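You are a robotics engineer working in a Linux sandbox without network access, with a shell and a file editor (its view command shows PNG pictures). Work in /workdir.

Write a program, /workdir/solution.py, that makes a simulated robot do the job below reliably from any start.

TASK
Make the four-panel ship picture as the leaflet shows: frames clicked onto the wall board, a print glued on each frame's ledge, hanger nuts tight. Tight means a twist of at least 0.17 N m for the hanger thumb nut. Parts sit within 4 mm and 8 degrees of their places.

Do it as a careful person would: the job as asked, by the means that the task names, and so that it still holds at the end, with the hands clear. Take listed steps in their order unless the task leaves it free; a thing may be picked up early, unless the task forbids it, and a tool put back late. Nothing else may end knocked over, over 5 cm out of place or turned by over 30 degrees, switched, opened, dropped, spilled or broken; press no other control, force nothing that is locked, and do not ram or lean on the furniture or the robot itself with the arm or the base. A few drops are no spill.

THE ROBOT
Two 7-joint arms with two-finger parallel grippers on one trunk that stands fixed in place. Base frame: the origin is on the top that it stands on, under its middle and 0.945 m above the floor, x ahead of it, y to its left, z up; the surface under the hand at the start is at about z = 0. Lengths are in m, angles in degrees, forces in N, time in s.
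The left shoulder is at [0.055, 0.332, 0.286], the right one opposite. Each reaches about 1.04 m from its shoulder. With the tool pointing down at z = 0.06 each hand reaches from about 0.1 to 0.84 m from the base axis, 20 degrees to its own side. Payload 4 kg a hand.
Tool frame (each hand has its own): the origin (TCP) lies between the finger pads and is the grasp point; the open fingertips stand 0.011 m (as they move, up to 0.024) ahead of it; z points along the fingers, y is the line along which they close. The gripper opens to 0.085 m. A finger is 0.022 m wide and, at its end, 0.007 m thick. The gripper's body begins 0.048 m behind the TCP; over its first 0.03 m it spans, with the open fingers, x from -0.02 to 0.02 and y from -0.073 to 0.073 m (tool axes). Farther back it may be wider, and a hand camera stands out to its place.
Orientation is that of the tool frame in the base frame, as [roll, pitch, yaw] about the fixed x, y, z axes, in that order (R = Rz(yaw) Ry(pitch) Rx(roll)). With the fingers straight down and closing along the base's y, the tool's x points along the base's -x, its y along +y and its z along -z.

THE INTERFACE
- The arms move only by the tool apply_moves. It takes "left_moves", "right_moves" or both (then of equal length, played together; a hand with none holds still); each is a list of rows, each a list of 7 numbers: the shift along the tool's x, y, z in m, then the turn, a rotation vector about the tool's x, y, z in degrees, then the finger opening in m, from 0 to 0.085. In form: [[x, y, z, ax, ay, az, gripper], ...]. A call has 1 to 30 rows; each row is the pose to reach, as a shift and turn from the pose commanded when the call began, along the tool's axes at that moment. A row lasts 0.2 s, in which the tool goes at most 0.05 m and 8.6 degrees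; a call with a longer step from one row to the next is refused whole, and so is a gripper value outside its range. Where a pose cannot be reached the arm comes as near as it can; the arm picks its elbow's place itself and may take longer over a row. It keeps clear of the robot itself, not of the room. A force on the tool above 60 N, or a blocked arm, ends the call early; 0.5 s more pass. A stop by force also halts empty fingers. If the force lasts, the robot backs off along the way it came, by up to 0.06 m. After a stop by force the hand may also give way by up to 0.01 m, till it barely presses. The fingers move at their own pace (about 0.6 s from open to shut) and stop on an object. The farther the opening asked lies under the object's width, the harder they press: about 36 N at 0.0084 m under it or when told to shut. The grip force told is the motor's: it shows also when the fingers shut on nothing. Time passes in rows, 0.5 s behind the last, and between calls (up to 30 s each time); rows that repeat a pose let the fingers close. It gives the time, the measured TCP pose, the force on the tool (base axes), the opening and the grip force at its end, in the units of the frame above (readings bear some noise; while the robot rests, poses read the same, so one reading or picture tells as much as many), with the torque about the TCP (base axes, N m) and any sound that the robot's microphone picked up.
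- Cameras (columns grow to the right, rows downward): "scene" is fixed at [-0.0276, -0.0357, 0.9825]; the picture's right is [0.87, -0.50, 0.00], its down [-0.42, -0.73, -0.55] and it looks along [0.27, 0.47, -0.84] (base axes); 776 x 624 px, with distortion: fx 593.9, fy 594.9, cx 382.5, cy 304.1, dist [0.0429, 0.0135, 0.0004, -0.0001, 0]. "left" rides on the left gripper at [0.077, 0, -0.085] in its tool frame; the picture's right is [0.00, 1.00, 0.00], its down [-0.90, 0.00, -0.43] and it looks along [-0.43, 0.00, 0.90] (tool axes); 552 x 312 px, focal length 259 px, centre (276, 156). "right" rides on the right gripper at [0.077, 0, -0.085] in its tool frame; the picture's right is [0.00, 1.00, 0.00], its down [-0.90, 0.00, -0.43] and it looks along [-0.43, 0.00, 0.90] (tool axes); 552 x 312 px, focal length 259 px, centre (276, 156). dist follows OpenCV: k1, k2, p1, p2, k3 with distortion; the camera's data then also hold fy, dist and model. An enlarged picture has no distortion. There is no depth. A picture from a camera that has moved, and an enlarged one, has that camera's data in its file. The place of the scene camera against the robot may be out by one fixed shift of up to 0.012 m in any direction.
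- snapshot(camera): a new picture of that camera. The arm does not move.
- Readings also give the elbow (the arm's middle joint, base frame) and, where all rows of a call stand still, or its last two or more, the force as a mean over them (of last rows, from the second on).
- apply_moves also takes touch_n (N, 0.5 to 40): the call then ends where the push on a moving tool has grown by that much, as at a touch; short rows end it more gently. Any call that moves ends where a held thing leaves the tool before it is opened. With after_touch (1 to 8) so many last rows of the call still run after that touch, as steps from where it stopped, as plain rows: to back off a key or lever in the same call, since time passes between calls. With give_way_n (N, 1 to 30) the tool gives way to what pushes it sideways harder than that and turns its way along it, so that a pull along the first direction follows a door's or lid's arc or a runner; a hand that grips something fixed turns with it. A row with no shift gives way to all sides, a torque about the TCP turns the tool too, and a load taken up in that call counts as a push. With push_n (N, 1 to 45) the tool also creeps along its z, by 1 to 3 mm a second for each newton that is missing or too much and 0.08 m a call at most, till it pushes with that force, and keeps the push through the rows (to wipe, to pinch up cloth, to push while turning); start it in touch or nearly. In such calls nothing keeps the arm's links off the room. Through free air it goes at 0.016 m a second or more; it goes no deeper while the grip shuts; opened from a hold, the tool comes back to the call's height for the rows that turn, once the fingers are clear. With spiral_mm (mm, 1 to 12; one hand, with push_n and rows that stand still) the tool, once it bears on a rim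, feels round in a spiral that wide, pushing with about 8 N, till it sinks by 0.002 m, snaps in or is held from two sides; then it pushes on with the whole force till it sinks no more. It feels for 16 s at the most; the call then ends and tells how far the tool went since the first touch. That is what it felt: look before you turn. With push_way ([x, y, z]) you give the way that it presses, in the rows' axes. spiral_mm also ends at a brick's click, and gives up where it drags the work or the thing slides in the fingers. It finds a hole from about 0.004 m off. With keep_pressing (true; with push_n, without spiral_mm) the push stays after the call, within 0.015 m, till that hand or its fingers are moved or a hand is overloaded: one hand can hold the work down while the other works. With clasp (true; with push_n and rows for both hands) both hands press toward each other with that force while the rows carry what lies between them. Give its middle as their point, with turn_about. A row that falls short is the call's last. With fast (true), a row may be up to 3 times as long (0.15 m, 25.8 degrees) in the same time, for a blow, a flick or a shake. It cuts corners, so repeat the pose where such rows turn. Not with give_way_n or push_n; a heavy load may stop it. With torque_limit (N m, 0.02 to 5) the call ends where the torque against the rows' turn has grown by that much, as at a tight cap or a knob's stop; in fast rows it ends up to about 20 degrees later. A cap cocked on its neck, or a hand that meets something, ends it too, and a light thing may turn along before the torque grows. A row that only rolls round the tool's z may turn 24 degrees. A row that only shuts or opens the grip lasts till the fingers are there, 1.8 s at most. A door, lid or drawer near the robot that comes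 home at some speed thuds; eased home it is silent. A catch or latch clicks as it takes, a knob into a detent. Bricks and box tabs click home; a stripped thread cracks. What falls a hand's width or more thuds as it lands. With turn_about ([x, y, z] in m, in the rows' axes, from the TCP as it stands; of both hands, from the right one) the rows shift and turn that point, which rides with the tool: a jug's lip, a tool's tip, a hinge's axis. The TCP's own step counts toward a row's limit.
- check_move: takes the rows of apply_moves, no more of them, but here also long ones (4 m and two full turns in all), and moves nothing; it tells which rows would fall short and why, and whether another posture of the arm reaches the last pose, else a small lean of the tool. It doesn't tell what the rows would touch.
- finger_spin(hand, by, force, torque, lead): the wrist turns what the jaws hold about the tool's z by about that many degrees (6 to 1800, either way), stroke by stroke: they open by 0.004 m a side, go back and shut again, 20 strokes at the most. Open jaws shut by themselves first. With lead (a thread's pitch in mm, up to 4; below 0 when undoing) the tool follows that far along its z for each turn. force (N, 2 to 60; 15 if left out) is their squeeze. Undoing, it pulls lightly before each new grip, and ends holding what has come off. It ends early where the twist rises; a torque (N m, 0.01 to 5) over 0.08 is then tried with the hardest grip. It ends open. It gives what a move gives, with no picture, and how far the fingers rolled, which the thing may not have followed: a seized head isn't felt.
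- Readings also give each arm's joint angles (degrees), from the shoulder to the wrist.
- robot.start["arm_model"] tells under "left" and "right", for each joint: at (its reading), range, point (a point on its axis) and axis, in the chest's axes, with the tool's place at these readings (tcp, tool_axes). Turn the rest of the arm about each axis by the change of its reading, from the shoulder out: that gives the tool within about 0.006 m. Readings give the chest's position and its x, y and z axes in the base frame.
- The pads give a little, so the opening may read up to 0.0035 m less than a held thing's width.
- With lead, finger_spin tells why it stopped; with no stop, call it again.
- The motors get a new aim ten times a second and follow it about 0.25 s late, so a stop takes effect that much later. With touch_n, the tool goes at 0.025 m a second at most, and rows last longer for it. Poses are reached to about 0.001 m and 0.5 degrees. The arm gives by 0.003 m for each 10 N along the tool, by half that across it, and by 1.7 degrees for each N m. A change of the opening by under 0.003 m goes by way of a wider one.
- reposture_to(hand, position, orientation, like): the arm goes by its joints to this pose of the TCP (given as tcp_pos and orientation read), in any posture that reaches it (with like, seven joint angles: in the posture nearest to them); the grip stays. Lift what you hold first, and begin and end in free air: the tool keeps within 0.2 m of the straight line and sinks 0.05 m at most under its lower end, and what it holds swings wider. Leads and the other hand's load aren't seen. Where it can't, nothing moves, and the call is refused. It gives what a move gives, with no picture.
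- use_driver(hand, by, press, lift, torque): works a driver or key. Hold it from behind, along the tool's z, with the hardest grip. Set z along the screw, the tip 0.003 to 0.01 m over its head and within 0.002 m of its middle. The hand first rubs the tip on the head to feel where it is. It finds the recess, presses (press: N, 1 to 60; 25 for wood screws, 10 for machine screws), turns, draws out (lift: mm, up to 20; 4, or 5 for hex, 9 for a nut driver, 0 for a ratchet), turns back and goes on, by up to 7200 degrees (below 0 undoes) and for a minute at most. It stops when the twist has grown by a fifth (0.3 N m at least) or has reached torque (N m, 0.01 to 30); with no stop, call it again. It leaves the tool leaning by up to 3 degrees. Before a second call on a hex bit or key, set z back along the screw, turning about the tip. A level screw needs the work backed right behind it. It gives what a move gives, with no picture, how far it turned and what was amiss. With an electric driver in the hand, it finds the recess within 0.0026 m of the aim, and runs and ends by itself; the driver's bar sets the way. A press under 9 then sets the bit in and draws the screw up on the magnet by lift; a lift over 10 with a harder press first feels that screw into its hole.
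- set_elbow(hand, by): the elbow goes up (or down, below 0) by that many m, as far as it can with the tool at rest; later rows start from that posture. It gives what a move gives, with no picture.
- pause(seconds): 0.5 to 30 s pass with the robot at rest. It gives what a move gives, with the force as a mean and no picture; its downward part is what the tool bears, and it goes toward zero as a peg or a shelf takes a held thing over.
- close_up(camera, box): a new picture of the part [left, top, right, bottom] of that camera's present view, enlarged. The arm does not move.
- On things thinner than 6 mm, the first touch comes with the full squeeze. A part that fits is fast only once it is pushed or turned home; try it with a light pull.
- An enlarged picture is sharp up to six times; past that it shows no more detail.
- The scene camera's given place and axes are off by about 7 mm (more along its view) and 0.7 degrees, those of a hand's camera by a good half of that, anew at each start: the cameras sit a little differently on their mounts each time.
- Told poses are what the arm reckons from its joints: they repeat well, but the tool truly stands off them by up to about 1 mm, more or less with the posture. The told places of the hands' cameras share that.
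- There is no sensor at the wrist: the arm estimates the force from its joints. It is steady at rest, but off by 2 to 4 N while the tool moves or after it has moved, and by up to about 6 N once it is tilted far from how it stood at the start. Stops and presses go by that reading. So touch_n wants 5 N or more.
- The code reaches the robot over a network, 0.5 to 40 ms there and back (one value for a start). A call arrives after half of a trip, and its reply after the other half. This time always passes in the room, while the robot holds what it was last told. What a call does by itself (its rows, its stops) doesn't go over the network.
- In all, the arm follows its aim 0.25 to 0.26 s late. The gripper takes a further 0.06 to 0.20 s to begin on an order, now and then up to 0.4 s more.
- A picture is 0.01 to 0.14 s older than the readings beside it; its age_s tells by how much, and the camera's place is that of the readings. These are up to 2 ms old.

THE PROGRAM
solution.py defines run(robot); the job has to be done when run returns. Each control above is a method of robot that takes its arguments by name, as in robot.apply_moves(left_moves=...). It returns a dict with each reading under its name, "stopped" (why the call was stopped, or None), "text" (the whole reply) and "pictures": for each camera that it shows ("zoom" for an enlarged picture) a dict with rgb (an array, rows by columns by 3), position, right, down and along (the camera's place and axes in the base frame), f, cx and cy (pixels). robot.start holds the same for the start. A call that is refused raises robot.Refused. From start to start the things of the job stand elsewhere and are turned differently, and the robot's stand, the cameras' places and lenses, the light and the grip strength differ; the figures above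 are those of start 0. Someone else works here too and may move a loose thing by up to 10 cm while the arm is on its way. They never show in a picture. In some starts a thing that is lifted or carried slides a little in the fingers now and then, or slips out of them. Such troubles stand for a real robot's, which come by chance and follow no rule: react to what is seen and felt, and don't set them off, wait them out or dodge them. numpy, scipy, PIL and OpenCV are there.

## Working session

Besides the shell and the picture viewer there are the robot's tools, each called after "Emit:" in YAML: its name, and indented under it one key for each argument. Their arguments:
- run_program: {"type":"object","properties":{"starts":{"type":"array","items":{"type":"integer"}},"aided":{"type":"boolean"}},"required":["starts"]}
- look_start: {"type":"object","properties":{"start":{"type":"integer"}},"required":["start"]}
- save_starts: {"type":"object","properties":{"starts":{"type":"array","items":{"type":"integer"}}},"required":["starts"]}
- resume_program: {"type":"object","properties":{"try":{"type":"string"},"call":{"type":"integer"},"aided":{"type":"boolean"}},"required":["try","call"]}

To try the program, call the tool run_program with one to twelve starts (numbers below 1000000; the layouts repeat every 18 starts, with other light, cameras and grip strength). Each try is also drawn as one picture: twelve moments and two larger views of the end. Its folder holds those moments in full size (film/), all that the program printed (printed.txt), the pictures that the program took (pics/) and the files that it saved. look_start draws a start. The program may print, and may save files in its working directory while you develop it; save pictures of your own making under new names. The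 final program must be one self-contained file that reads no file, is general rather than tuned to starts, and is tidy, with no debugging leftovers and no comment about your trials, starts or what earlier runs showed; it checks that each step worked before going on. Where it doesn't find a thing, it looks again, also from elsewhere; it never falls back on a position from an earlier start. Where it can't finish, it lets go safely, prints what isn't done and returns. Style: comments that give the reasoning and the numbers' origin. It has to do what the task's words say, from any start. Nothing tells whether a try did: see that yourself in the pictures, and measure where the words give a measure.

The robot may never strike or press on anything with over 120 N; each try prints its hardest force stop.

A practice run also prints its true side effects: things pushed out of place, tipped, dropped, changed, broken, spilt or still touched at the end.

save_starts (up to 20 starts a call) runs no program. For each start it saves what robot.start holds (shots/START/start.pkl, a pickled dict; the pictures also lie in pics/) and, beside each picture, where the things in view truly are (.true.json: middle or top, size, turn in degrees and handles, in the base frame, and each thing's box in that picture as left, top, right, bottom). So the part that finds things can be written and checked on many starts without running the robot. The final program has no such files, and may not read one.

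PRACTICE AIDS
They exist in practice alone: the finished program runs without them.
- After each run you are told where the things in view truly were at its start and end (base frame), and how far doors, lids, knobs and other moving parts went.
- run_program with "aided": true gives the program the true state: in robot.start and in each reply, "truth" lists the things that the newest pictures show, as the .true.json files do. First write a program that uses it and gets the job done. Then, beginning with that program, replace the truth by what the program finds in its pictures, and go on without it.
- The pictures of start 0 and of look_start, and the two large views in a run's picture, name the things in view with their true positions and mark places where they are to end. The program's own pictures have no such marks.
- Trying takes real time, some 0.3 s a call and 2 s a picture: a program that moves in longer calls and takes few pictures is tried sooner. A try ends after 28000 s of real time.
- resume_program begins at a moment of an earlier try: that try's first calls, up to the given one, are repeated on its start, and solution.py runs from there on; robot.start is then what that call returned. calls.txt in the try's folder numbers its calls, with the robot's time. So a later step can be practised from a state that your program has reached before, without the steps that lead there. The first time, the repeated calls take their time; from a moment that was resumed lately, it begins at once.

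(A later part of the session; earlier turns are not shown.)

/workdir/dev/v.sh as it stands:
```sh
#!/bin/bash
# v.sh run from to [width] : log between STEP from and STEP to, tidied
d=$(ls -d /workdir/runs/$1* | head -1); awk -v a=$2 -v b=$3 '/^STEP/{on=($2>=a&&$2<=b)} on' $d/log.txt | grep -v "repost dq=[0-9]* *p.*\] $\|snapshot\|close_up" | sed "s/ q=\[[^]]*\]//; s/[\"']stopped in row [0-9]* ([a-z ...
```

```bash
cd /workdir && cat dev/dry.py dev/k.py dev/kt.py dev/t_b.py; ls runs/034*/ | head -60
```

```text
# kinematic dry run of the job, no vision:  dry.py layouts [seed]
exec(open('/workdir/dev/data.py').read())
import inspect,traceback,multiprocessing as mp
class Rob:
    class Refused(Exception): pass
    def __init__(s,n):
        s.start=Fake(n).start; s.ch={h:Chain(s.start,h) for h in('left','right')}
        s.q={h:np.array(s.start[h+'_joint angles'],float) for h in s.ch}; s.w={h:.085 for h in s.ch}; s.t=0; s.p={}; s.turned=0; s.tw=0; s.out=[]
    def pose(s,h): return s.p.get(h,s.ch[h].forward(s.q[h])[1][0])
    def reply(s,stopped=None):
        r=dict(text='heard: snap',stopped=stopped)
        for h in s.ch:
            p=s.pose(h); r.update({h+'_tcp_pos':p[:3,3],h+'_orientation':Rotation.from_matrix(p[:3,:3]).as_euler('xyz',degrees=True),h+'_joint angles':s.q[h],h+'_gripper_width':s.w[h],h+'_grip_force':0,h+'_ft_torque':[0,0,s.tw]})
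        return r
    def reposture_to(s,hand,position,orientation,like): s.t+=1.5+np.abs(s.q[hand]-like).max()/25; s.q[hand]=np.array(like); s.p.pop(hand,0); return s.reply()
    def apply_moves(s,**k):
        h='left' if 'left_moves' in k else 'right'; rows=k[h+'_moves']; p0=s.pose(h); assert len(rows)<=30; prev=np.eye(4)
        for r in rows:
            m=pose_of(r[:3],Rotation.from_rotvec(r[3:6],degrees=True).as_matrix()); d=inverse(prev)@m; prev=m
            assert norm(d[:3,3])<.05 and norm(rotvec_of(d))<8.6,('long row',d)
            q=s.ch[h].solve(p0@m,s.q[h][2],np.sign(s.q[h][5]))
            if not s.ch[h].slack(q)>-.5: s.out.append('  UNREACH %s %s %s'%(h,np.round(q),[f.function for f in inspect.stack()[2:6]]))
            if np.isfinite(q).all(): s.q[h]=q
        s.p[h]=p0@m; s.w[h]=rows[-1][6]; s.t+=.5+.2*len(rows); s.tw=s.tw+.1 if s.w[h]==0 else 0
        if 'torque_limit' in k:
            s.turned+=norm(rows[-1][3:6])
            if s.turned>2160: s.turned=0; return s.reply('torque')
        return s.reply()
class V:
    def __init__(s,arm): s.tool=arm.pose
    def match(s,kind,pose,*a,**k): return None,pose,1
    def dabs(s,p): return 6
    def motif(s,pose): return V.name,pose
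Arm.picture=lambda s,*a: V(s)
Arm.holds=lambda s,g: True
adjust=lambda m,p,f: p
Scout.seek=lambda s,t: setattr(t,'doubtful',False)
_creep=Arm.creep
def creep(s,pose,force=None):
    f=inspect.stack()[1].function
    if f in('offer','feel') and force: pose=shift(z=.006)@pose
    if f=='set_down': pose=shift(z=.02)@pose
    if f=='dab': _creep(s,pose@shift(z=-.012)); return .01
    return _creep(s,pose,6)
Arm.creep=creep
EXTRA=json.load(open('/workdir/dev/extra.json'))
def layout(n):
    T=lay.truth(n)
    for u in EXTRA.get(str(n),[]):
        if not any(u['name']==t['name'] and norm(np.subtract(u['centre'],t['centre']))<.02 for t in T): T.append(u)
    return T
def one(a):
    n,seed=a; rob=Rob(n); rob.start={**rob.start,**rob.reply()}; job=Job(rob); out=rob.out; rng=np.random.default_rng(seed*100+n)
    def survey(s):
        for t in layout(n):
            if t['name'] in KIND:
                k=KIND[t['name']]; p=tpose(t)
                if k is BOARD: p[2,3]=.007
                if k is HANGER_REST: p=p@turn('z',90)
                s.room.things.append(Thing(k,p,t['name'] if k is PRINT else None))
                if k is PRINT: s.room.things.append(Thing(PRINT_REST,p@shift(z=-.0165)))
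            if 'ship' in t['name']: s.room.leaflet=flat(t['centre'][0]-.0965,t['centre'][1],0,t['yaw']+90)
        s.board=s.choose(BOARD); b=s.board.pose; s.scout.middle=b[1,3]
        if s.room.leaflet is None: s.room.leaflet=flat(max(carry(b,np.c_[rectangle(.37,.2),np.zeros(4)])[:,0])+.02,b[1,3],0,0)
        s.scout.extent=[t.pose for t in s.room.things]
        for k,c in((BOTTLE,1),(NUT,2),(HANGER,2),(FRAME,4)):
            while sum(t.kind is k for t in s.room.things)<c:
                t=Thing(k,None); sp=s.spots(t,shift(.4,b[1,3]+(.3 if k in(FRAME,HANGER) else -.5)))[0]; t.pose=sp[0]; s.room.things.append(t); out.append('  (made up %s at %s)'%(k.name,t.pose[:2,3]))
        if seed:
            for t in s.room.things:
                if t.kind in(BOTTLE,NUT,HANGER,FRAME) and rng.random()<.5:
                    for _ in range(30):
                        d=rng.uniform(-.1,.1,2); p=shift(*d)@t.pose@turn('z',rng.uniform(-30,30)); p[2,3]=t.size[2]/2; pts=carry(p,t.kind.points); pts[:,2]=.005
                        if norm(d)<.1 and all(to_box(pts,o.pose,o.size).min()>.012 for o in s.room.things if o is not t) and s.room.distance(pts,[t]).min()>.02 and min(norm((pts-a.chain.foot)[:,:2]).min() for a in s.arms)>.06: t.pose=p; break
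    job.survey=lambda: survey(job)
    _pick=job.pick
    def pick(t,plan):
        V.name=t.name
        if plan.arm and (plan.cost>25 or not plan.grip.final): out.append('  pick %s at %s by %s cost %.0f tilt %.0f %s'%(t.name,np.round(t.pose[:2,3],2),plan.arm.side,plan.cost,180-tilt_of(plan.pose),'' if plan.grip.final else 'nonfinal'))
        return _pick(t,plan)
    job.pick=pick; _sd=job.set_down
    def sd(a,T):
        if a.held.kind is not BOTTLE: out.append('  set down %s %s'%(a.held.name,T[0][:2,3]))
        _sd(a,T)
    job.set_down=sd
    global print; print=lambda *a: out.append('  '+' '.join(map(str,a))); t0=time.process_time(); times=[]
    try:
        for st in job.steps():
            t=rob.t
            if not job.attempt(*st): out.append('  FAILED '+st[0]); break
            if 'tighten' in st[0] or 'glue' in st[0]: times.append(round(rob.t-t))
        job.finish()
    except Exception: out.append(traceback.format_exc())
    return '%d/%d: sim %.0f cpu %.0f %s gluer %s\n'%(n,seed,rob.t,time.process_time()-t0,times,job.gluer and job.gluer.side)+''.join(o+'\n' for o in dict.fromkeys(out))
if __name__=='__main__':
    cv2.setNumThreads(1)
    with mp.Pool(2) as P:
        for r in P.imap(one,[(n,s) for n in eval(sys.argv[1]) for s in eval(sys.argv[2] if len(sys.argv)>2 else '[0]')]): sys.stdout.write(r)
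# k.py run n n n : show logged views with the kind's model drawn where it was expected
exec(open('/workdir/dev/data.py').read())
d=glob.glob('/workdir/runs/%s*'%sys.argv[1])[0]; ims=[]
NAMES={k.name:k for k in(BOARD,FRAME,PRINT,HANGER,NUT,BOTTLE)}
def view(d,n):
    k=loadk('%s/k%04d_v.pkl'%(d,n)); a=FA(None); a.mount=k['mount']; a.tint=k['tint']; a.opening=k['opening']; a.held=None; v=View(k['pic'],a); v.k=k; return v
if __name__=='__main__':
    for n in sys.argv[2:]:
        v=view(d,int(n.strip('p'))); ims.append(draw(v,NAMES[v.k['kind']],v.k['pose'],sc=700/v.rgb.shape[1]) if v.k['kind'] and 'p' not in n else cv2.resize(v.rgb,None,fx=700/v.rgb.shape[1],fy=700/v.rgb.shape[1],interpolation=cv2.INTER_CUBIC))
    show(ims,cols=2)
# kt.py run name n n : views with the TRUE pose of the nearest such thing drawn
exec(open('/workdir/dev/k.py').read().split("if __name__")[0])
for n in sys.argv[3:]:
    v=view(d,int(n)); c=[u for u in v.k['truth'] if sys.argv[2] in u['name']]; p=v.k['pose'] if v.k['pose'] is not None else v.tool
    u=min(c,key=lambda u:norm(u['centre']-p[:3,3])); kind=KIND[u['name']]; P=tpose(u)
    if kind is BOARD: P[2,3]=.007
    v.rgb=255*(v.rgb/255)**.7; ims.append(draw(v,kind,P,sc=760/v.rgb.shape[1]))
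show(ims,cols=2)
import sys; sys.argv=['','frame']+sys.argv[1:]
exec(open('/workdir/dev/bench.py').read().split("def cases()")[0])
def bc():
    out=[]
    for d in RUNS:
        L=open(d+'/log.txt').read().split('\n')
        ns=[int(a.split()[0][1:]) for a,b in zip(L,L[1:]) if '~see_board' in b and 'snapshot' in a]
        out+=[(d,n) for n,m in zip(ns,[-9]+ns) if n!=m+1]
    return out
def one(c):
    d,n=c; v=view(d,n); T=[u for u in v.k['truth'] if u['name'] in KIND]; b=[u for u in T if u['name']=='wall board'][0]; B=tpose(b); B[2,3]=.007
    th=[Thing(KIND[u['name']],tpose(u)) for u in T if u is not b and 'bottle' not in u['name']]
    v.load=[(t.pose,t.size+.006) for t in th if t.pose[2,3]>.045]
    if any('bottle' in u['name'] and u['tilt']>90 for u in T): v.load.append((v.tool@shift(z=.0505),BOTTLE.size+.006))
    over=[t for t in th if .014<t.top<.05]; xs=[x for x in SLOTS if any(t.kind is FRAME and gap(t.pose,B@shift(x,SLOT_Y))<.004 for t in over)]
    kind=mk(xs); m,P,s=v.match(kind,B,.001,SLIDING/10,over); e=(inverse(B)@P)[:2,3]*1e3
    w=[]
    for o in((.006,0),(0,.006),(.02,0),(0,-.02),(-.045,0),(.089,0),(.03,.04),(0,.06)):
        G=B@shift(*o); ov=[Thing(t.kind,G@inverse(B)@t.pose) for t in over]
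        try: w.append(v.match(kind,G,.001,SLIDING/10,ov)[2])
        except Trouble: w.append(0)
    far=v.match(kind,v.match(kind,B,.02,SLIDING,over)[1],.001,SLIDING/10,over)
    return d[-2:],n,len(xs),len(m.points),s,norm(e),max(w[:2]),max(w[2:]),far[2],gap(far[1],B)*1e3
import multiprocessing as mp; cv2.setNumThreads(1)
with mp.Pool(2) as Pl: R=Pl.map(one,bc(),2)
A=np.array([r[2:] for r in R],float)
for k in range(5):
    a=A[A[:,0]==k]; print(k,'frames n=%d'%len(a),'share min/med',np.round(np.percentile(a[:,2],[0,50]),2),'err med/max',np.round(np.percentile(a[:,3],[50,100]),1),'wrong6 med/max',np.round(np.percentile(a[:,4],[50,100]),2),'wrong far',np.round(np.percentile(a[:,5],[50,100]),2),'wide gain max %.2f'%(a[:,6]-a[:,2]).max(),'wide off',(a[:,7]>3).sum())
print([(r[0],r[1],round(float(r[4]),2)) for r in sorted(R,key=lambda r:r[4])[:5]])
runs/034_start54/:
calls.txt
film
film.png
k0005_v.pkl
k0007_v.pkl
k0009_v.pkl
k0011_v.pkl
k0013_v.pkl
k0016_v.pkl
k0018_v.pkl
k0020_v.pkl
k0023_v.pkl
k0025_v.pkl
k0031_v.pkl
k0033_v.pkl
k0035_v.pkl
k0038_v.pkl
k0040_v.pkl
k0046_v.pkl
k0048_v.pkl
k0053_v.pkl
k0054_v.pkl
k0055_v.pkl
k0063_v.pkl
k0065_v.pkl
k0071_v.pkl
k0072_v.pkl
k0073_v.pkl
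k0084_v.pkl
k0086_v.pkl
k0092_v.pkl
k0093_v.pkl
k0094_v.pkl
k0104_v.pkl
k0106_v.pkl
k0114_v.pkl
k0116_v.pkl
k0118_v.pkl
k0122_v.pkl
k0124_v.pkl
k0130_v.pkl
k0131_v.pkl
k0132_v.pkl
k0144_v.pkl
k0160_v.pkl
k0180_v.pkl
k0182_v.pkl
k0202_v.pkl
k0204_v.pkl
k0238_v.pkl
k0254_v.pkl
k0287_v.pkl
k0292_v.pkl
k0294_v.pkl
k0296_v.pkl
k0299_v.pkl
k0305_v.pkl
log.txt
pics
```

```bash
cd /workdir && dev/v.sh 034_start60 17 18 190 | head -120
```

```text
STEP 17 put on nut 1 call 410 t 731
    ~pick nut at [0.21,0.382,0.007] left cost 25 tilt 24 final True
  #411 l t=732 1r[0,0,0,0,0,0,38.0]  p=[59.6,497.0,114.4] f=[-0.8,0,0.1] w=38.1 gf=0.1 
  #414 l t=738 1r[0,-0.2,0,0,0,0,38.0]  p=[243.0,394.9,103.1] f=[-1.1,-0.5,-1.1] w=38.1 gf=0.0 
    ~pick nut n=110 share=0.87 d=[-0.4,0.2,0.9] r=[0.2,0,13.2] | vs truth [1.1,0.3,0.9] yaw -0.2 tilt 0/0
  #416 l t=739 2r[-0.9,-3.7,50.4,-5.4,0,-12.1,38.0]  p=[221.6,390.9,56.9] f=[-1.3,-1.1,-0.2] w=38.1 gf=0.1 
    ~pick nut n=105 share=0.92 d=[0,0.1,0.8] r=[0.2,0.2,0.3] | vs truth [0.8,0.3,0.8] yaw 0.1 tilt 0/0
  #418 l t=741 8r[0,0,30.0,-0.1,0,-0.3,38.0] T6 p=[212.5,383.6,29.5] f=[-0.9,-0.4,-0.2] w=38.1 gf=0.2 
  #419 l t=742 1r[0,0,0,0,0,0,18.0]  p=[212.5,383.6,29.5] f=[-1.3,-0.4,-0.2] w=23.1 gf=13.9 
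  #420 l t=744 3r[-24.4,0,-54.8,0,0,0,18.0]  p=[211.8,383.8,89.8] f=[-1.5,0,-1.5] w=23.1 gf=13.8 
    ~see_board board n=155 share=0.54 d=[0.3,-1.8,0.0] r=[0,0,0.1] | vs truth [-0.6,3.7,-8.0] yaw 0.9 tilt 0/0
    ~inspect board n=189 share=0.79 d=[-0.3,2.7,-1.8] r=[-0.1,0.3,-0.1] | vs truth [0,-0.8,-9.8] yaw 0.7 tilt 0/0
    ~inspect board n=193 share=0.96 d=[0.2,-0.6,1.5] r=[0.1,-0.3,-0.1] | vs truth [-0.1,-0.2,-8.3] yaw 0.6 tilt 0/0
    ~see_board board n=258 share=0.73 d=[-0.5,0.4,0.0] r=[0,0,-0.0] | vs truth [0.3,-0.7,-8.0] yaw 0.6 tilt 0/0
    ~see_load nut n=72 share=0.69 d=[0.8,0,1.1] r=[0.3,-0.3,8.3] | vs truth [0.8,0,1.1] yaw 1.0 tilt 1/1
    ~see_load nut n=70 share=0.56 d=[-20.9,-6.6,-11.1] r=[-2.8,6.6,4.9] | vs truth [-14.5,-16.8,-11.1] yaw -2.5 tilt 7/1
    ~see_load nut n=71 share=0.62 d=[0.1,-0.1,0.1] r=[-1.2,-0.5,1.5] | vs truth [-14.3,-16.9,-11.0] yaw -0.9 tilt 7/1
  #428 l t=756 13r[20.1,0.5,43.6,3.3,0,7.3,18.0] T6 p=[303.4,458.8,65.9] f=[-1.0,-0.1,-1.1] w=23.1 gf=13.6 
    ~true_up ([-0.2,-0.2,0.5],[-0.1,0.2,-0.1]) -> ([-0.2,-0.2,0.5],[-0.1,0.2,-0.1])
  #429 l t=757 5r[7.3,0,16.4,0,0,0,18.0] T6 p=[303.5,458.5,53.3] f=[-1.5,-0.5,0.4] w=23.1 gf=13.5 [TOUCH
  #430 l t=758 1r[0,0,0,0,0,0,29.3]  p=[303.5,458.5,53.2] f=[-1.2,-0.4,-0.1] w=29.7 gf=0.1 
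  #431 l t=760 3r[0,0,-80.0,0,0,0,29.3]  p=[329.3,479.4,126.7] f=[-1.7,-0.6,0.6] w=29.7 gf=0.1 
STEP 18 tighten nut 1 call 431 t 760
  #432 l t=761 1r[0,0,0,0,0,0,38.0]  p=[329.3,479.2,126.4] f=[-1.5,-0.3,0.8] w=37.6 gf=0.0 
    ~see_board board n=202 share=0.68 d=[0.1,0.7,0.0] r=[0,0,0.2] | vs truth [0.3,-1.4,-8.0] yaw 0.8 tilt 0/0
  #435 l t=767 16r[0.1,-0.2,60.0,0,0,0,38.0] T6 p=[300.9,456.3,45.2] f=[-0.9,-1.0,-0.2] w=37.6 gf=0.2 
  #436 l t=768 1r[0,0,0,0,0,0,18.0]  p=[300.8,456.3,45.2] f=[-1.1,-0.5,-0.2] w=24.0 gf=16.7 
  #437 l t=773 19r[0,0,0.4,0,0,150.0,18.0] {'torque_limit': 0.15} p=[300.9,456.5,44.7] f=[-1.6,-0.3,-0.3] w=23.1 gf=14.9 
  #438 l t=774 1r[0,0,0,0,0,0,38.0]  p=[300.9,456.5,44.7] f=[-1.3,0.1,-0.7] w=38.5 gf=0.1 
  #439 l t=778 20r[0,0,-0.4,0,0,-150.0,38.0]  p=[300.9,456.1,45.2] f=[-0.8,-0.9,-0.6] w=38.5 gf=0.0 
  #440 l t=779 1r[0,0,0,0,0,0,18.0]  p=[300.8,456.2,45.3] f=[-1.3,-0.7,-0.2] w=24.9 gf=18.0 
  #441 l t=784 19r[0,0,0.4,0,0,150.0,18.0] {'torque_limit': 0.15} p=[300.9,456.6,44.9] f=[-1.3,-0.1,-0.8] w=24.9 gf=18.3 
  #442 l t=785 1r[0,0,0,0,0,0,38.0]  p=[300.9,456.6,44.8] f=[-1.1,-0.5,-1.1] w=37.6 gf=0.0 
  #443 l t=790 20r[0,0,-0.4,0,0,-150.0,38.0]  p=[301.0,456.2,45.2] f=[-0.4,0.3,-0.5] w=37.6 gf=0.0 
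  #444 l t=790 1r[0,0,0,0,0,0,18.0]  p=[300.9,456.3,45.2] f=[-0.8,0.6,-0.1] w=24.4 gf=18.2 
  #445 l t=796 19r[0,0,0.4,0,0,150.0,18.0] {'torque_limit': 0.15} p=[300.9,456.3,44.8] f=[-0.3,-1.1,-1.1] w=24.4 gf=18.4 
  #446 l t=796 1r[0,0,0,0,0,0,38.0]  p=[301.0,456.4,44.8] f=[-0.2,-0.2,-0.8] w=38.5 gf=0.1 
  #447 l t=801 20r[0,0,-0.4,0,0,-150.0,38.0]  p=[300.9,456.2,45.2] f=[-0.6,0.7,-0.2] w=38.5 gf=0.2 
  #448 l t=802 1r[0,0,0,0,0,0,18.0]  p=[300.9,456.2,45.2] f=[-0.7,0.4,-0.4] w=23.1 gf=14.8 
  #449 l t=808 19r[0,0,0.4,0,0,150.0,18.0] {'torque_limit': 0.15} p=[300.9,456.4,44.8] f=[-1.4,-0.2,0.4] w=23.1 gf=15.0 
  #450 l t=809 1r[0,0,0,0,0,0,38.0]  p=[301.0,456.4,44.7] f=[-1.3,0.1,0.4] w=38.5 gf=0.0 
  #451 l t=813 20r[0,0,-0.4,0,0,-150.0,38.0]  p=[301.0,456.2,45.2] f=[-0.1,0.6,-0.5] w=38.5 gf=0.1 
  #452 l t=814 1r[0,0,0,0,0,0,18.0]  p=[300.9,456.3,45.2] f=[0.0,0.6,-0.4] w=24.9 gf=18.0 
  #453 l t=820 19r[0,0,0.4,0,0,150.0,18.0] {'torque_limit': 0.15} p=[301.0,456.4,44.8] f=[-1.2,-0.1,-1.0] w=24.9 gf=18.0 
  #454 l t=820 1r[0,0,0,0,0,0,38.0]  p=[301.0,456.4,44.7] f=[-1.1,-0.6,-1.1] w=37.6 gf=0.0 
  #455 l t=825 20r[0,0,-0.4,0,0,-150.0,38.0]  p=[300.9,456.3,45.3] f=[-1.4,1.1,0.0] w=37.6 gf=0.0 
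  #456 l t=826 1r[0,0,0,0,0,0,18.0]  p=[300.9,456.2,45.3] f=[-1.3,0.9,0.0] w=24.9 gf=18.4 
  #457 l t=830 19r[0,0,0.4,0,0,150.0,18.0] {'torque_limit': 0.15} p=[300.9,456.3,44.9] f=[-0.1,1.0,0.3] w=24.9 gf=18.9 
  #458 l t=831 1r[0,0,0,0,0,0,38.0]  p=[300.9,456.3,44.8] f=[-0.1,1.2,0.4] w=38.5 gf=0.0 
  #459 l t=836 20r[0,0,-0.4,0,0,-150.0,38.0]  p=[301.0,456.2,45.3] f=[0.5,1.1,-0.8] w=38.7 gf=0.0 
  #460 l t=837 1r[0,0,0,0,0,0,18.0]  p=[301.0,456.2,45.3] f=[0.4,1.1,-0.7] w=22.9 gf=14.5 
  #461 l t=841 19r[0,0,0.4,0,0,150.0,18.0] {'torque_limit': 0.15} p=[300.9,456.3,44.8] f=[-1.4,-0.4,0.4] w=22.9 gf=15.0 
  #462 l t=842 1r[0,0,0,0,0,0,38.0]  p=[301.0,456.3,44.8] f=[-1.2,0.2,0.1] w=38.5 gf=0.1 
  #463 l t=847 20r[0,0,-0.4,0,0,-150.0,38.0]  p=[300.9,455.9,45.2] f=[-1.7,0.3,-0.5] w=38.5 gf=0.1 
  #464 l t=848 1r[0,0,0,0,0,0,18.0]  p=[300.7,456.0,45.2] f=[-1.8,-0.1,0.1] w=24.9 gf=18.2 
  #465 l t=853 19r[0,0,0.4,0,0,150.0,18.0] {'torque_limit': 0.15} p=[301.1,456.6,44.7] f=[-1.2,-0.8,-1.4] w=24.9 gf=18.7 
  #466 l t=854 1r[0,0,0,0,0,0,38.0]  p=[301.0,456.7,44.5] f=[-1.6,-0.5,-1.7] w=37.6 gf=0.1 
  #467 l t=858 20r[0,0,-0.4,0,0,-150.0,38.0]  p=[300.8,456.1,45.4] f=[-0.1,0.3,-1.0] w=37.6 gf=0.0 
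  #468 l t=859 1r[0,0,0,0,0,0,18.0]  p=[300.8,456.0,45.4] f=[-0.2,0,-0.7] w=24.9 gf=18.7 
  #469 l t=864 19r[0,0,0.4,0,0,150.0,18.0] {'torque_limit': 0.15} p=[300.7,456.1,45.0] f=[-1.1,-0.3,-0.2] w=24.9 gf=18.5 
  #470 l t=865 1r[0,0,0,0,0,0,38.0]  p=[300.8,456.2,44.9] f=[-0.5,0,-0.5] w=38.7 gf=0.0 
  #471 l t=869 20r[0,0,-0.4,0,0,-150.0,38.0]  p=[301.1,456.1,45.3] f=[-1.3,-0.1,-0.6] w=38.7 gf=0.1 
  #472 l t=870 1r[0,0,0,0,0,0,18.0]  p=[301.0,456.2,45.2] f=[-1.7,0.4,-0.3] w=23.1 gf=14.5 
  #473 l t=875 19r[0,0,0.4,0,0,150.0,18.0] {'torque_limit': 0.15} p=[300.8,456.2,44.6] f=[-1.4,0.3,-1.1] w=23.1 gf=14.3 
  #474 l t=876 1r[0,0,0,0,0,0,38.0]  p=[300.9,456.2,44.5] f=[-1.2,0.7,-0.9] w=38.5 gf=0.2 
  #475 l t=880 20r[0,0,-0.4,0,0,-150.0,38.0]  p=[300.6,456.4,45.7] f=[-0.5,-0.1,-1.2] w=38.5 gf=0.0 
  #476 l t=882 1r[0,0,0,0,0,0,18.0]  p=[301.0,456.2,45.4] f=[-0.2,-0.2,-0.7] w=24.9 gf=18.3 
  #477 l t=886 19r[0,0,0.4,0,0,150.0,18.0] {'torque_limit': 0.15} p=[301.0,456.0,45.0] f=[-1.8,-1.4,-0.7] w=24.9 gf=18.3 
  #478 l t=887 1r[0,0,0,0,0,0,38.0]  p=[301.1,456.1,45.0] f=[-1.2,-0.8,-1.1] w=37.6 gf=0.1 
  #479 l t=892 20r[0,0,-0.4,0,0,-150.0,38.0]  p=[301.3,456.3,45.3] f=[-1.8,-0.9,-0.9] w=37.6 gf=0.1 
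  #480 l t=893 1r[0,0,0,0,0,0,18.0]  p=[301.2,456.2,45.2] f=[-1.6,-1.1,-0.7] w=24.9 gf=19.4 
  #481 l t=897 19r[0,0,0.4,0,0,150.0,18.0] {'torque_limit': 0.15} p=[301.0,455.9,44.8] f=[-1.4,-1.5,-1.3] w=24.9 gf=19.0 
  #482 l t=898 1r[0,0,0,0,0,0,38.0]  p=[301.1,455.9,44.7] f=[-1.3,-1.1,-1.3] w=38.1 gf=0.0 
  #483 l t=902 20r[0,0,-0.4,0,0,-150.0,38.0]  p=[300.8,456.3,45.3] f=[-0.5,-0.4,-1.5] w=38.1 gf=0.0 
  #484 l t=904 1r[0,0,0,0,0,0,18.0]  p=[301.0,456.1,45.3] f=[0.4,-1.8,-1.3] w=23.1 gf=14.7 
  #485 l t=908 19r[0,0,0.4,0,0,150.0,18.0] {'torque_limit': 0.15} p=[301.0,456.0,44.8] f=[-2.3,0.7,-0.5] w=23.1 gf=14.3 
  #486 l t=909 1r[0,0,0,0,0,0,38.0]  p=[301.0,456.0,44.8] f=[-2.1,0.5,-0.5] w=37.6 gf=0.0 
  #487 l t=914 20r[0,0,-0.4,0,0,-150.0,38.0]  p=[301.0,456.7,45.4] f=[-1.6,-0.7,-0.4] w=37.6 gf=0.0 
  #488 l t=915 1r[0,0,0,0,0,0,18.0]  p=[301.3,456.6,45.4] f=[-0.6,-1.3,-0.1] w=24.9 gf=19.2 
  #489 l t=920 19r[0,0,0.4,0,0,150.0,18.0] {'torque_limit': 0.15} p=[300.8,455.8,44.8] f=[-0.8,-1.5,-0.6] w=24.9 gf=19.0 
  #490 l t=921 1r[0,0,0,0,0,0,38.0]  p=[300.8,455.9,44.7] f=[-0.6,-1.1,-1.1] w=37.6 gf=0.1 
  #491 l t=925 20r[0,0,-0.4,0,0,-150.0,38.0]  p=[301.0,456.2,44.8] f=[-0.5,0.6,-1.5] w=37.6 gf=0.1 
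  #492 l t=926 1r[0,0,0,0,0,0,18.0]  p=[300.9,456.3,44.8] f=[-0.7,0.7,-1.0] w=24.9 gf=19.2 
  #493 l t=932 19r[0,0,0.4,0,0,150.0,18.0] {'torque_limit': 0.15} p=[300.8,456.3,44.8] f=[-1.3,-0.6,-0.2] w=24.0 gf=17.4 ['row 18 (left hand): the torque grew by the amount asked; the comman
  #494 l t=932 1r[0,0,0,0,0,0,38.0]  p=[300.8,456.3,44.7] f=[-1.6,-0.5,-0.1] w=38.5 gf=0.0 
  #495 l t=936 17r[0,0,-0.2,-0.3,-0.1,-125.2,38.0]  p=[300.4,456.7,44.9] f=[-1.2,-0.1,-0.3] w=38.5 gf=0.1 
  #496 l t=937 1r[0,0,0,0,0,0,0.0]  p=[300.6,456.4,44.9] f=[-1.1,0,-0.3] w=24.9 gf=30.7 
  #497 l t=938 1r[0,0,0,0,0,3.0,0.0]  p=[300.7,456.4,44.9] f=[-1.0,0.2,0.9] w=24.9 gf=30.8 
  #498 l t=939 1r[0,0,0,0,0,3.0,0.0]  p=[300.7,456.5,44.9] f=[-0.6,0.5,1.1] w=24.9 gf=30.3 
  #499 l t=940 1r[0,0,0,0,0,3.0,0.0]  p=[300.9,456.5,44.9] f=[-0.4,0,-0.3] w=24.9 gf=30.8 
  #500 l t=940 1r[0,0,0,0,0,3.0,0.0]  p=[300.8,456.5,44.8] f=[-0.2,0.4,0.8] w=24.9 gf=30.7 
  #501 l t=941 1r[0,0,0,0,0,3.0,0.0]  p=[300.8,456.4,44.8] f=[0.0,-0.4,0.1] w=24.4 gf=30.9 
  #502 l t=942 1r[0,0,0,0,0,3.0,0.0]  p=[300.9,456.4,44.9] f=[-0.2,-0.7,0.1] w=24.4 gf=30.9 
  #503 l t=942 1r[0,0,0,0,0,3.0,0.0]  p=[300.9,456.4,44.9] f=[-1.3,-0.1,0.5] w=24.0 gf=30.7 
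  #504 l t=943 1r[0,0,0,0,0,3.0,0.0]  p=[301.2,456.3,44.9] f=[-1.5,-0.5,0.3] w=23.5 gf=31.1 
  #505 l t=944 1r[0,0,0,0,0,3.0,0.0]  p=[301.2,456.3,44.9] f=[0.1,1.1,0.4] w=23.1 gf=30.5 
  #506 l t=944 1r[0,0,0,0,0,3.0,0.0]  p=[300.9,456.2,44.9] f=[-1.0,0.5,0.5] w=23.1 gf=31.0 
  #507 l t=945 1r[0,0,0,0,0,0,38.0]  p=[300.9,456.1,44.8] f=[-1.5,0.2,-0.5] w=38.5 gf=0.1 
  #508 l t=947 4r[0,0,-0.1,0,0,-30.0,38.0]  p=[300.9,456.5,45.2] f=[-1.5,-0.1,-1.2] w=38.5 gf=0.0 
  #509 l t=948 1r[0,0,0,0,0,0,18.0]  p=[301.0,456.4,45.3] f=[-1.2,-0.5,-1.1] w=24.9 gf=18.6 
  #510 l t=950 19r[0,0,0.4,0,0,150.0,18.0] {'torque_limit': 0.15} p=[301.2,456.2,45.3] f=[-2.5,0.1,0.0] w=23.1 gf=14.3 ['row 6 (left hand): the torque grew by the amount asked; the commanded
  #511 l t=951 1r[0,0,0,0,0,0,38.0]  p=[301.2,456.2,45.3] f=[-2.4,-0.2,-0.6] w=37.6 gf=0.1 
  #512 l t=953 5r[-0.4,-0.2,0.3,-0.1,0,-30.1,38.0]  p=[299.9,456.6,44.8] f=[-0.9,-0.5,0.0] w=37.6 gf=0.0 
  #513 l t=954 1r[0,0,0,0,0,0,0.0]  p=[300.5,455.8,44.9] f=[-1.0,-0.8,-0.3] w=24.9 gf=30.9 
  #514 l t=954 1r[0,0,0,0,0,3.0,0.0]  p=[300.6,455.9,44.9] f=[-0.3,-0.2,-0.2] w=24.9 gf=31.0 
  #515 l t=955 1r[0,0,0,0,0,3.0,0.0]  p=[300.5,455.8,44.9] f=[-0.9,0,-0.5] w=24.9 gf=30.5 
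  #516 l t=956 1r[0,0,0,0,0,3.0,0.0]  p=[300.6,455.9,44.9] f=[-0.4,-0.3,-0.9] w=24.9 gf=31.2 
  #517 l t=956 1r[0,0,0,0,0,3.0,0.0]  p=[300.6,455.9,44.9] f=[-1.0,-0.2,-0.9] w=24.9 gf=30.8 
  #518 l t=957 1r[0,0,0,0,0,3.0,0.0]  p=[300.6,455.9,44.9] f=[-1.1,0.3,-1.0] w=24.9 gf=30.8 
  #519 l t=958 1r[0,0,0,0,0,3.0,0.0]  p=[300.6,455.9,44.9] f=[-1.7,1.0,-0.8] w=24.4 gf=30.5 
  #520 l t=958 1r[0,0,0,0,0,3.0,0.0]  p=[300.6,455.9,44.9] f=[-2.0,0.9,-0.1] w=24.0 gf=31.0 
  #521 l t=959 1r[0,0,0,0,0,3.0,0.0]  p=[300.6,455.9,44.9] f=[-2.6,0.1,-1.2] w=24.0 gf=31.0 
  #522 l t=960 1r[0,0,0,0,0,3.0,0.0]  p=[300.7,455.9,44.9] f=[-2.2,-0.3,-1.1] w=23.1 gf=31.1 
  #523 l t=961 1r[0,0,0,0,0,3.0,0.0]  p=[300.7,456.0,44.9] f=[-1.7,-0.3,-1.6] w=23.1 gf=30.6 
  #524 l t=962 1r[0,0,0,0,0,0,38.0]  p=[300.7,455.9,44.8] f=[-2.0,-0.3,-1.7] w=38.5 gf=0.0 
  #525 l t=963 4r[0,0,-0.1,0,0,-30.0,38.0]  p=[300.8,456.1,45.3] f=[-1.1,-0.4,-0.4] w=38.5 gf=0.1 
  #526 l t=964 1r[0,0,0,0,0,0,18.0]  p=[300.8,456.0,45.3] f=[-1.1,-0.4,-0.2] w=24.9 gf=18.0 
  #527 l t=970 19r[0,0,0.4,0,0,150.0,18.0] {'torque_limit': 0.15} p=[300.8,456.7,45.2] f=[-1.3,0.1,-0.3] w=24.9 gf=18.3 
  #528 l t=971 1r[0,0,0,0,0,0,38.0]  p=[299.9,456.1,45.1] f=[-0.8,-0.4,-0.5] w=38.1 gf=0.1 
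  #529 l t=975 20r[0,0,-0.4,0,0,-150.0,38.0]  p=[301.0,455.8,44.5] f=[-0.7,-0.2,-1.4] w=38.1 gf=0.0 
```

```bash
cd /workdir && grep -a "not where it was\|not between\|met something" runs/03*/log.txt | cut -c1-150; grep -a "see_board" runs/034_start60/log.txt | cut -c1-160 | head -50
```

```text
runs/034_start54/log.txt:PRINT click on frame 4: the frame is not between the fingers
runs/034_start54/log.txt:PRINT glue the ledges: the glue bottle is not where it was
runs/034_start54/log.txt:PRINT glue the ledges: the glue bottle is not where it was
runs/034_start57/log.txt:PRINT click on frame 4: the frame is not where it was
runs/034_start59/log.txt:PRINT click on frame 1: the frame is not where it was
runs/034_start59/log.txt:PRINT click on frame 1: the frame is not where it was
runs/034_start59/log.txt:PRINT click on frame 1: the frame is not where it was
    ~see_board board n=91 share=0.95 d=[-0.6, 0.2, 0.0] r=[0.0, 0.0, 0.1] | vs truth [-0.3, -1.3, -8.0] yaw 0.8 tilt 0/0
    ~see_board board n=91 share=0.95 d=[0.0, -0.0, 0.0] r=[0.0, 0.0, -0.0] | vs truth [-0.4, -1.3, -8.0] yaw 0.8 tilt 0/0
    ~see_board board n=170 share=0.98 d=[0.5, -1.1, 0.0] r=[0.0, 0.0, -0.0] | vs truth [-0.9, -0.2, -8.0] yaw 0.7 tilt 0/0
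    ~see_board board n=197 share=0.98 d=[-0.2, -0.1, 0.0] r=[0.0, 0.0, -0.0] | vs truth [-0.7, -0.1, -8.0] yaw 0.7 tilt 0/0
    ~see_board board n=220 share=0.83 d=[-0.3, -1.1, 0.0] r=[0.0, 0.0, 0.0] | vs truth [-0.4, 0.9, -8.0] yaw 0.8 tilt 0/0
    ~see_board board n=220 share=0.94 d=[0.0, 0.2, 0.0] r=[0.0, 0.0, 0.1] | vs truth [-0.4, 0.7, -8.0] yaw 0.8 tilt 0/0
    ~see_board board n=112 share=0.96 d=[-1.7, -0.6, 0.0] r=[0.0, 0.0, -0.2] | vs truth [1.3, 1.3, -8.0] yaw 0.6 tilt 0/0
    ~see_board board n=141 share=0.98 d=[0.0, -0.1, 0.0] r=[0.0, 0.0, 0.1] | vs truth [1.3, 1.4, -8.0] yaw 0.7 tilt 0/0
    ~see_board board n=312 share=0.84 d=[1.7, 1.0, 0.0] r=[0.0, 0.0, 0.3] | vs truth [-0.3, -0.6, -8.0] yaw 1.0 tilt 0/0
    ~see_board board n=444 share=0.95 d=[0.2, 0.9, 0.0] r=[0.0, 0.0, -0.3] | vs truth [-0.5, -1.5, -8.0] yaw 0.7 tilt 0/0
    ~see_board board n=721 share=0.75 d=[-0.4, -0.4, 0.0] r=[0.0, 0.0, -0.1] | vs truth [-0.1, -1.1, -8.0] yaw 0.6 tilt 0/0
    ~see_board board n=594 share=0.79 d=[-0.4, -0.7, 0.0] r=[0.0, 0.0, 0.0] | vs truth [0.3, -0.3, -8.0] yaw 0.6 tilt 0/0
    ~see_board board n=129 share=0.89 d=[0.3, 0.9, 0.0] r=[0.0, 0.0, -0.1] | vs truth [0.0, -1.2, -8.0] yaw 0.6 tilt 0/0
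    ~see_board board n=129 share=0.92 d=[0.2, 0.3, 0.0] r=[0.0, 0.0, -0.0] | vs truth [-0.2, -1.5, -8.0] yaw 0.6 tilt 0/0
    ~see_board board n=291 share=0.85 d=[-0.4, -0.6, 0.0] r=[0.0, 0.0, 0.2] | vs truth [0.2, -0.9, -8.0] yaw 0.8 tilt 0/0
    ~see_board board n=293 share=0.84 d=[-0.0, 0.1, 0.0] r=[0.0, 0.0, 0.0] | vs truth [0.3, -0.9, -8.0] yaw 0.8 tilt 0/0
    ~see_board board n=242 share=0.82 d=[-0.2, 0.3, 0.0] r=[0.0, 0.0, -0.1] | vs truth [0.5, -1.2, -8.0] yaw 0.7 tilt 0/0
    ~see_board board n=241 share=0.77 d=[-0.4, -0.9, 0.0] r=[0.0, 0.0, 0.3] | vs truth [0.9, -0.3, -8.0] yaw 1.0 tilt 0/0
    ~see_board board n=237 share=0.81 d=[0.4, -0.4, 0.0] r=[0.0, 0.0, -0.5] | vs truth [0.4, 0.1, -8.0] yaw 0.5 tilt 0/0
    ~see_board board n=236 share=0.80 d=[0.1, 0.2, 0.0] r=[0.0, 0.0, -0.0] | vs truth [0.3, -0.1, -8.0] yaw 0.5 tilt 0/0
    ~see_board board n=157 share=0.98 d=[0.5, 0.9, 0.0] r=[0.0, 0.0, 0.3] | vs truth [-0.2, -1.0, -8.0] yaw 0.7 tilt 0/0
    ~see_board board n=157 share=0.99 d=[-0.1, -0.0, 0.0] r=[0.0, 0.0, -0.0] | vs truth [-0.2, -1.0, -8.0] yaw 0.7 tilt 0/0
    ~see_board board n=139 share=0.87 d=[-0.1, -2.5, 0.0] r=[0.0, 0.0, 0.0] | vs truth [-0.1, 1.5, -8.0] yaw 0.7 tilt 0/0
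    ~see_board board n=139 share=0.93 d=[0.2, -0.4, 0.0] r=[0.0, 0.0, 0.1] | vs truth [-0.3, 1.9, -8.0] yaw 0.8 tilt 0/0
    ~see_board board n=155 share=0.54 d=[0.3, -1.8, 0.0] r=[0.0, 0.0, 0.1] | vs truth [-0.6, 3.7, -8.0] yaw 0.9 tilt 0/0
    ~see_board board n=258 share=0.73 d=[-0.5, 0.4, 0.0] r=[0.0, 0.0, -0.0] | vs truth [0.3, -0.7, -8.0] yaw 0.6 tilt 0/0
    ~see_board board n=202 share=0.68 d=[0.1, 0.7, 0.0] r=[0.0, 0.0, 0.2] | vs truth [0.3, -1.4, -8.0] yaw 0.8 tilt 0/0
    ~see_board board n=210 share=0.65 d=[0.1, 0.9, 0.0] r=[0.0, 0.0, 0.1] | vs truth [0.2, -1.5, -8.0] yaw 0.7 tilt 0/0
    ~see_board board n=196 share=0.73 d=[0.8, -0.8, 0.0] r=[0.0, 0.0, -0.1] | vs truth [-0.5, 0.2, -8.0] yaw 0.6 tilt 0/0
    ~see_board board n=238 share=0.78 d=[0.2, -0.3, 0.0] r=[0.0, 0.0, -0.0] | vs truth [-0.8, 0.4, -8.0] yaw 0.6 tilt 0/0
    ~see_board board n=254 share=0.79 d=[-0.7, 0.2, 0.0] r=[0.0, 0.0, 0.1] | vs truth [-0.1, 1.3, -8.0] yaw 0.6 tilt 0/0
    ~see_board board n=221 share=0.76 d=[1.2, -1.1, 0.0] r=[0.0, 0.0, 0.2] | vs truth [-1.3, 2.4, -8.0] yaw 0.8 tilt 0/0
    ~see_board board n=225 share=0.72 d=[0.8, -0.2, 0.0] r=[0.0, 0.0, -0.1] | vs truth [-1.0, 2.5, -8.0] yaw 0.7 tilt 0/0
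    ~see_board board n=227 share=0.70 d=[1.0, 0.3, 0.0] r=[0.0, 0.0, -0.2] | vs truth [-1.0, 2.2, -8.0] yaw 0.5 tilt 0/0
    ~see_board board n=226 share=0.78 d=[0.4, 0.5, 0.0] r=[0.0, 0.0, 0.0] | vs truth [-1.4, 1.7, -8.0] yaw 0.5 tilt 0/0
```

```bash
cd /workdir && for d in runs/03[34]*; do echo $d $(grep -a "heard" $d/log.txt | sed 's/.*\(touch_n\|push_n\).*\(heard[^]]*\).*/\1:\2/' | cut -c1-60 | sed 's/ /_/g' | tr '\n' ' '); done | cut -c1-400; for d in runs/03[34]*; do echo -n "$(basename $d) $(grep -ao 'gf=[0-9.]*' $d/log.txt | cut -c4- | sort -n | tail -1); "; done; echo; OMP_NUM_THREADS=1 python3 dev/k.py 034_start60 417p 426p
```

```text
runs/033_start54 touch_n:heard:_snap' touch_n:heard:_snap' touch_n:heard:_snap',_"stopped_in_row_5_(left_hand):_the_for touch_n:heard:_snap',_"stopped_in_row_5_(left_hand):_the_for
runs/033_start55
runs/033_start56
runs/033_start57 touch_n:heard:_snap',_"stopped_in_row_5_(left_hand):_the_for touch_n:heard:_snap' touch_n:heard:_snap',_"stopped_in_row_5_(left_hand):_the_for touch_n:heard:_snap',_"stopped_in_row_5_(left_hand):_the_for
runs/033_start60 touch_n:heard:_snap',_"stopped_in_row_5_(left_hand):_the_for touch_n:heard:_snap',_"stopped_in_row_5_(left_hand):_the_for touch_n:heard:_snap' touch_n:heard:_snap',_"stopped_in_row_5_(left_hand):_the_for
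runs/033_start65
runs/034_start54 touch_n:heard:_snap' touch_n:heard:_snap',_"stopped_in_row_5_(left_hand):_the_for touch_n:heard:_snap',_"stopped_in_row_5_(left_hand):_the_for
runs/034_start55 touch_n:heard:_snap' touch_n:heard:_snap'
runs/034_start56 touch_n:heard:_snap',_"stopped_in_row_5_(left_hand):_the_for touch_n:heard:_snap'
runs/034_start57 touch_n:heard:_snap',_"stopped_in_row_5_(left_hand):_the_for touch_n:heard:_snap' touch_n:heard:_snap',_"stopped_in_row_5_(left_hand):_the_for touch_n:heard:_snap',_"stopped_in_row_5_(left_hand):_the_for __#129_l_t=277_apply__2r[-21.9,_1.5,_-52.8,_-0.7,_0.0,_0.4,_ touch_n:heard:_snap',_"stopped_in_row_5_(left_hand):_the_for
runs/034_start59 touch_n:heard:_snap' touch_n:heard:_snap'
runs/034_start60 touch_n:heard:_snap' touch_n:heard:_snap' touch_n:heard:_snap' touch_n:heard:_snap'
033_start54 44.2; 033_start55 0.2; 033_start56 0.2; 033_start57 39.1; 033_start60 31.2; 033_start65 0.2; 034_start54 44.4; 034_start55 22.3; 034_start56 41.6; 034_start57 39.2; 034_start59 28.2; 034_start60 31.7; 
```

```bash
cd /workdir && dev/v.sh 034_start59 1 1 170 | head -40;  dev/v.sh 034_start57 4 4 170 | head -20
```

```text
STEP 1 click on frame 1 call 39 t 0
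    ~pick frame at [0.197,0.835,0.011] left cost 15 tilt 0 final True
  #42 l t=152 1r[0,0,0,0,0,0,82.0]  p=[155.3,589.4,368.3] f=[1.2,-1.0,-1.4] w=82.3 gf=0.1 
  #44 l t=156 1r[-0.2,-0.2,0,0,0,0,82.0]  p=[196.6,834.3,106.4] f=[1.2,-2.4,-0.2] w=82.3 gf=0.1 
    ~pick frame n=261 share=0.73 d=[-1.3,-1.4,-0.3] r=[-0.5,0.3,1.1] | vs truth [0.5,-0.4,-0.3] yaw -0.3 tilt 1/0
  #46 l t=157 2r[1.4,1.3,50.0,0,0,-1.1,82.0]  p=[197.9,832.8,56.3] f=[-0.9,-3.3,0.1] w=82.3 gf=0.0 
    ~pick frame n=261 share=0.29 d=[-0.3,0.9,-1.7] r=[0.6,0.1,-0.3] | vs truth [23.7,-48.7,-1.7] yaw -13.6 tilt 1/0
PRINT click on frame 1: the frame is not where it was
  #48 l t=158 4r[0,0,0,0,0,0,82.0]  p=[197.5,833.2,56.0] f=[0.4,-3.1,-1.8] w=82.3 gf=0.0 
  #49 l t=159 3r[0,0,-80.0,0,0,0,82.0]  p=[198.3,833.3,136.1] f=[3.1,-1.7,-2.5] w=82.3 gf=0.0 
  #50 r t=161 4r[0,0,0,0,0,0,85.0]  p=[155.8,-587.9,368.0] f=[1.1,0.6,1.0] w=85.1 gf=0.1 
    ~inspect frame n=256 share=0.29 d=[-1.9,4.7,-3.5] r=[-0.9,-0.1,5.0] | vs truth [22.8,-54.3,-3.5] yaw -8.3 tilt 1/0
    ~inspect frame n=260 share=0.27 d=[-1.7,1.3,-1.2] r=[-1.5,1.0,0.6] | vs truth [21.7,-56.1,-4.7] yaw -7.7 tilt 3/0
    ~inspect frame n=256 share=0.29 d=[-1.9,4.7,-3.5] r=[-0.9,-0.1,5.0] | vs truth [22.8,-54.3,-3.5] yaw -8.3 tilt 1/0
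    ~inspect frame n=260 share=0.27 d=[-1.7,1.3,-1.2] r=[-1.5,1.0,0.6] | vs truth [21.7,-56.1,-4.7] yaw -7.7 tilt 3/0
    ~inspect frame n=249 share=0.19 d=[-6.9,-0.8,-6.4] r=[-0.3,-0.4,4.6] | vs truth [28.2,-59.2,8.6] yaw -8.7 tilt 0/0
    ~inspect frame n=250 share=0.18 d=[1.2,0.7,-2.1] r=[0.8,-0.8,-0.4] | vs truth [27.4,-58.1,6.5] yaw -9.1 tilt 1/0
    ~inspect frame n=215 share=0.27 d=[-0.9,-0.1,-7.0] r=[-0.3,-0.1,2.4] | vs truth [27.3,-53.1,29.0] yaw -10.8 tilt 0/0
    ~inspect frame n=214 share=0.24 d=[2.0,-1.3,1.0] r=[0.7,0.5,-0.1] | vs truth [28.4,-51.1,30.0] yaw -10.9 tilt 1/0
    ~inspect frame n=266 share=0.61 d=[1.1,1.4,-0.4] r=[-0.5,-1.4,1.0] | vs truth [0.7,0.3,-0.4] yaw 0.7 tilt 1/0
    ~inspect frame n=265 share=0.80 d=[-0.9,-0.2,-0.1] r=[0.4,2.2,-1.1] | vs truth [1.1,-0.6,-0.5] yaw -0.4 tilt 1/0
    ~inspect frame n=266 share=0.61 d=[1.1,1.4,-0.4] r=[-0.5,-1.4,1.0] | vs truth [0.7,0.3,-0.4] yaw 0.7 tilt 1/0
    ~inspect frame n=265 share=0.80 d=[-0.9,-0.2,-0.1] r=[0.4,2.2,-1.1] | vs truth [1.1,-0.6,-0.5] yaw -0.4 tilt 1/0
    ~inspect frame n=264 share=0.63 d=[0.7,1.1,-12.9] r=[-2.2,-0.8,0.4] | vs truth [1.1,0,2.1] yaw 0.2 tilt 2/0
    ~inspect frame n=265 share=0.82 d=[-0.6,0.2,-2.4] r=[1.9,1.5,-0.5] | vs truth [1.0,-0.6,-0.4] yaw -0.4 tilt 1/0
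    ~pick frame at [0.172,0.886,0.011] left cost 8 tilt 0 final True
  #57 l t=171 1r[0,0,0,0,0,0,82.0]  p=[128.5,910.2,109.1] f=[1.0,1.5,-0.6] w=82.3 gf=0.0 
  #59 l t=176 1r[-0.2,-0.2,0,0,0,0,82.0]  p=[172.2,884.9,106.1] f=[-0.6,0.3,-0.5] w=82.3 gf=0.0 
    ~pick frame n=261 share=0.54 d=[-2.3,-4.8,4.9] r=[-1.1,0.3,-0.3] | vs truth [6.2,-1.7,4.9] yaw -0.7 tilt 1/0
PRINT click on frame 1: the frame is not where it was
  #61 l t=177 4r[0,0,0,0,0,0,82.0]  p=[172.2,884.8,106.0] f=[-0.9,0.1,-0.6] w=82.3 gf=0.1 
  #62 r t=178 4r[0,0,0,0,0,0,85.0]  p=[155.8,-587.9,368.0] f=[0.0,1.3,-0.5] w=85.1 gf=0.1 
    ~inspect frame n=261 share=0.66 d=[4.2,2.4,-6.6] r=[-0.5,1.1,0.2] | vs truth [-2.2,3.1,-6.6] yaw -0.3 tilt 1/0
    ~inspect frame n=262 share=0.74 d=[-0.5,0.1,-1.5] r=[0.5,2.1,-0.1] | vs truth [-2.2,2.5,-8.1] yaw -0.3 tilt 3/0
    ~inspect frame n=261 share=0.66 d=[4.2,2.4,-6.6] r=[-0.5,1.1,0.2] | vs truth [-2.2,3.1,-6.6] yaw -0.3 tilt 1/0
    ~inspect frame n=262 share=0.74 d=[-0.5,0.1,-1.5] r=[0.5,2.1,-0.1] | vs truth [-2.2,2.5,-8.1] yaw -0.3 tilt 3/0
    ~inspect frame n=246 share=0.63 d=[6.8,-5.3,-5.2] r=[1.8,2.2,-0.2] | vs truth [4.6,7.5,9.8] yaw -0.6 tilt 3/0
    ~inspect frame n=246 share=0.62 d=[0,0,0.0] r=[0.0,0.1,0.0] | vs truth [4.5,7.5,9.8] yaw -0.6 tilt 3/0
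    ~inspect frame n=210 share=0.58 d=[-2.4,-1.5,5.4] r=[0.6,1.9,-0.0] | vs truth [2.5,-2.2,41.4] yaw -0.4 tilt 2/0
    ~inspect frame n=209 share=0.56 d=[0,0,0.1] r=[-0.1,0.8,0.1] | vs truth [2.5,-2.2,41.5] yaw -0.3 tilt 3/0
STEP 4 click on frame 4 call 94 t 221
    ~pick frame at [0.482,1.005,0.011] left cost 32 tilt 24 final True
  #95 l t=222 1r[0,0,0,0,0,0,82.0]  p=[315.5,454.5,120.6] f=[1.5,-0.4,-0.1] w=82.8 gf=0.1 
  #98 l t=229 1r[-0.3,0.2,0.1,0,0,0,82.0]  p=[494.1,953.9,102.0] f=[1.1,1.7,3.8] w=82.8 gf=0.0 
    ~pick frame n=279 share=0.57 d=[-0.4,-1.6,1.3] r=[0.3,1.0,0.4] | vs truth [-6.3,-4.1,1.3] yaw -0.0 tilt 1/0
  #100 l t=230 2r[1.6,0.1,49.3,-0.2,0,-0.4,82.0]  p=[489.8,972.6,57.2] f=[-0.5,-1.0,1.5] w=82.8 gf=0.1 
    ~pick frame n=279 share=0.51 d=[1.7,1.0,-0.8] r=[0.1,0,-0.2] | vs truth [-4.8,-2.8,-0.8] yaw -0.2 tilt 0/0
PRINT click on frame 4: the frame is not where it was
  #102 l t=232 4r[0,0,0,0,0,0,82.0]  p=[489.8,971.7,56.5] f=[-1.1,0.5,2.8] w=82.8 gf=0.0 
  #103 l t=233 3r[0,0,-80.0,0,0,0,82.0]  p=[497.7,940.2,130.6] f=[0.1,-1.0,1.1] w=82.8 gf=0.1 
  #104 r t=234 4r[0,0,0,0,0,0,85.0]  p=[155.7,-588.7,368.4] f=[0.2,0.3,0.8] w=85.2 gf=0.1 
    ~inspect frame n=272 share=0.59 d=[1.8,2.4,-1.3] r=[-0.7,0.7,-0.4] | vs truth [-5.1,-1.4,-1.3] yaw -0.5 tilt 1/0
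    ~inspect frame n=272 share=0.58 d=[0,0,-0.0] r=[-0.1,0,-0.0] | vs truth [-5.1,-1.4,-1.3] yaw -0.5 tilt 1/0
    ~inspect frame n=272 share=0.59 d=[1.8,2.4,-1.3] r=[-0.7,0.7,-0.4] | vs truth [-5.1,-1.4,-1.3] yaw -0.5 tilt 1/0
    ~inspect frame n=272 share=0.58 d=[0,0,-0.0] r=[-0.1,0,-0.0] | vs truth [-5.1,-1.4,-1.3] yaw -0.5 tilt 1/0
    ~inspect frame n=272 share=0.61 d=[8.7,2.6,-13.4] r=[1.8,-0.6,-0.1] | vs truth [1.5,0.7,1.6] yaw -0.2 tilt 2/0
    ~inspect frame n=272 share=0.81 d=[-1.0,-0.7,-2.6] r=[-1.2,0.2,-0.2] | vs truth [0.7,-0.1,-1.0] yaw -0.3 tilt 1/0
    ~pick frame at [0.488,1.007,0.011] left cost 34 tilt 24 final True
  #107 l t=241 1r[0,0,0,0,0,0,82.0]  p=[437.3,976.5,109.1] f=[0.1,-0.9,2.2] w=82.8 gf=0.1 
  #109 l t=246 1r[-0.3,0.2,0.1,0,0,0,82.0]  p=[501.0,956.2,102.0] f=[0.4,0.7,2.9] w=82.8 gf=0.0 
```

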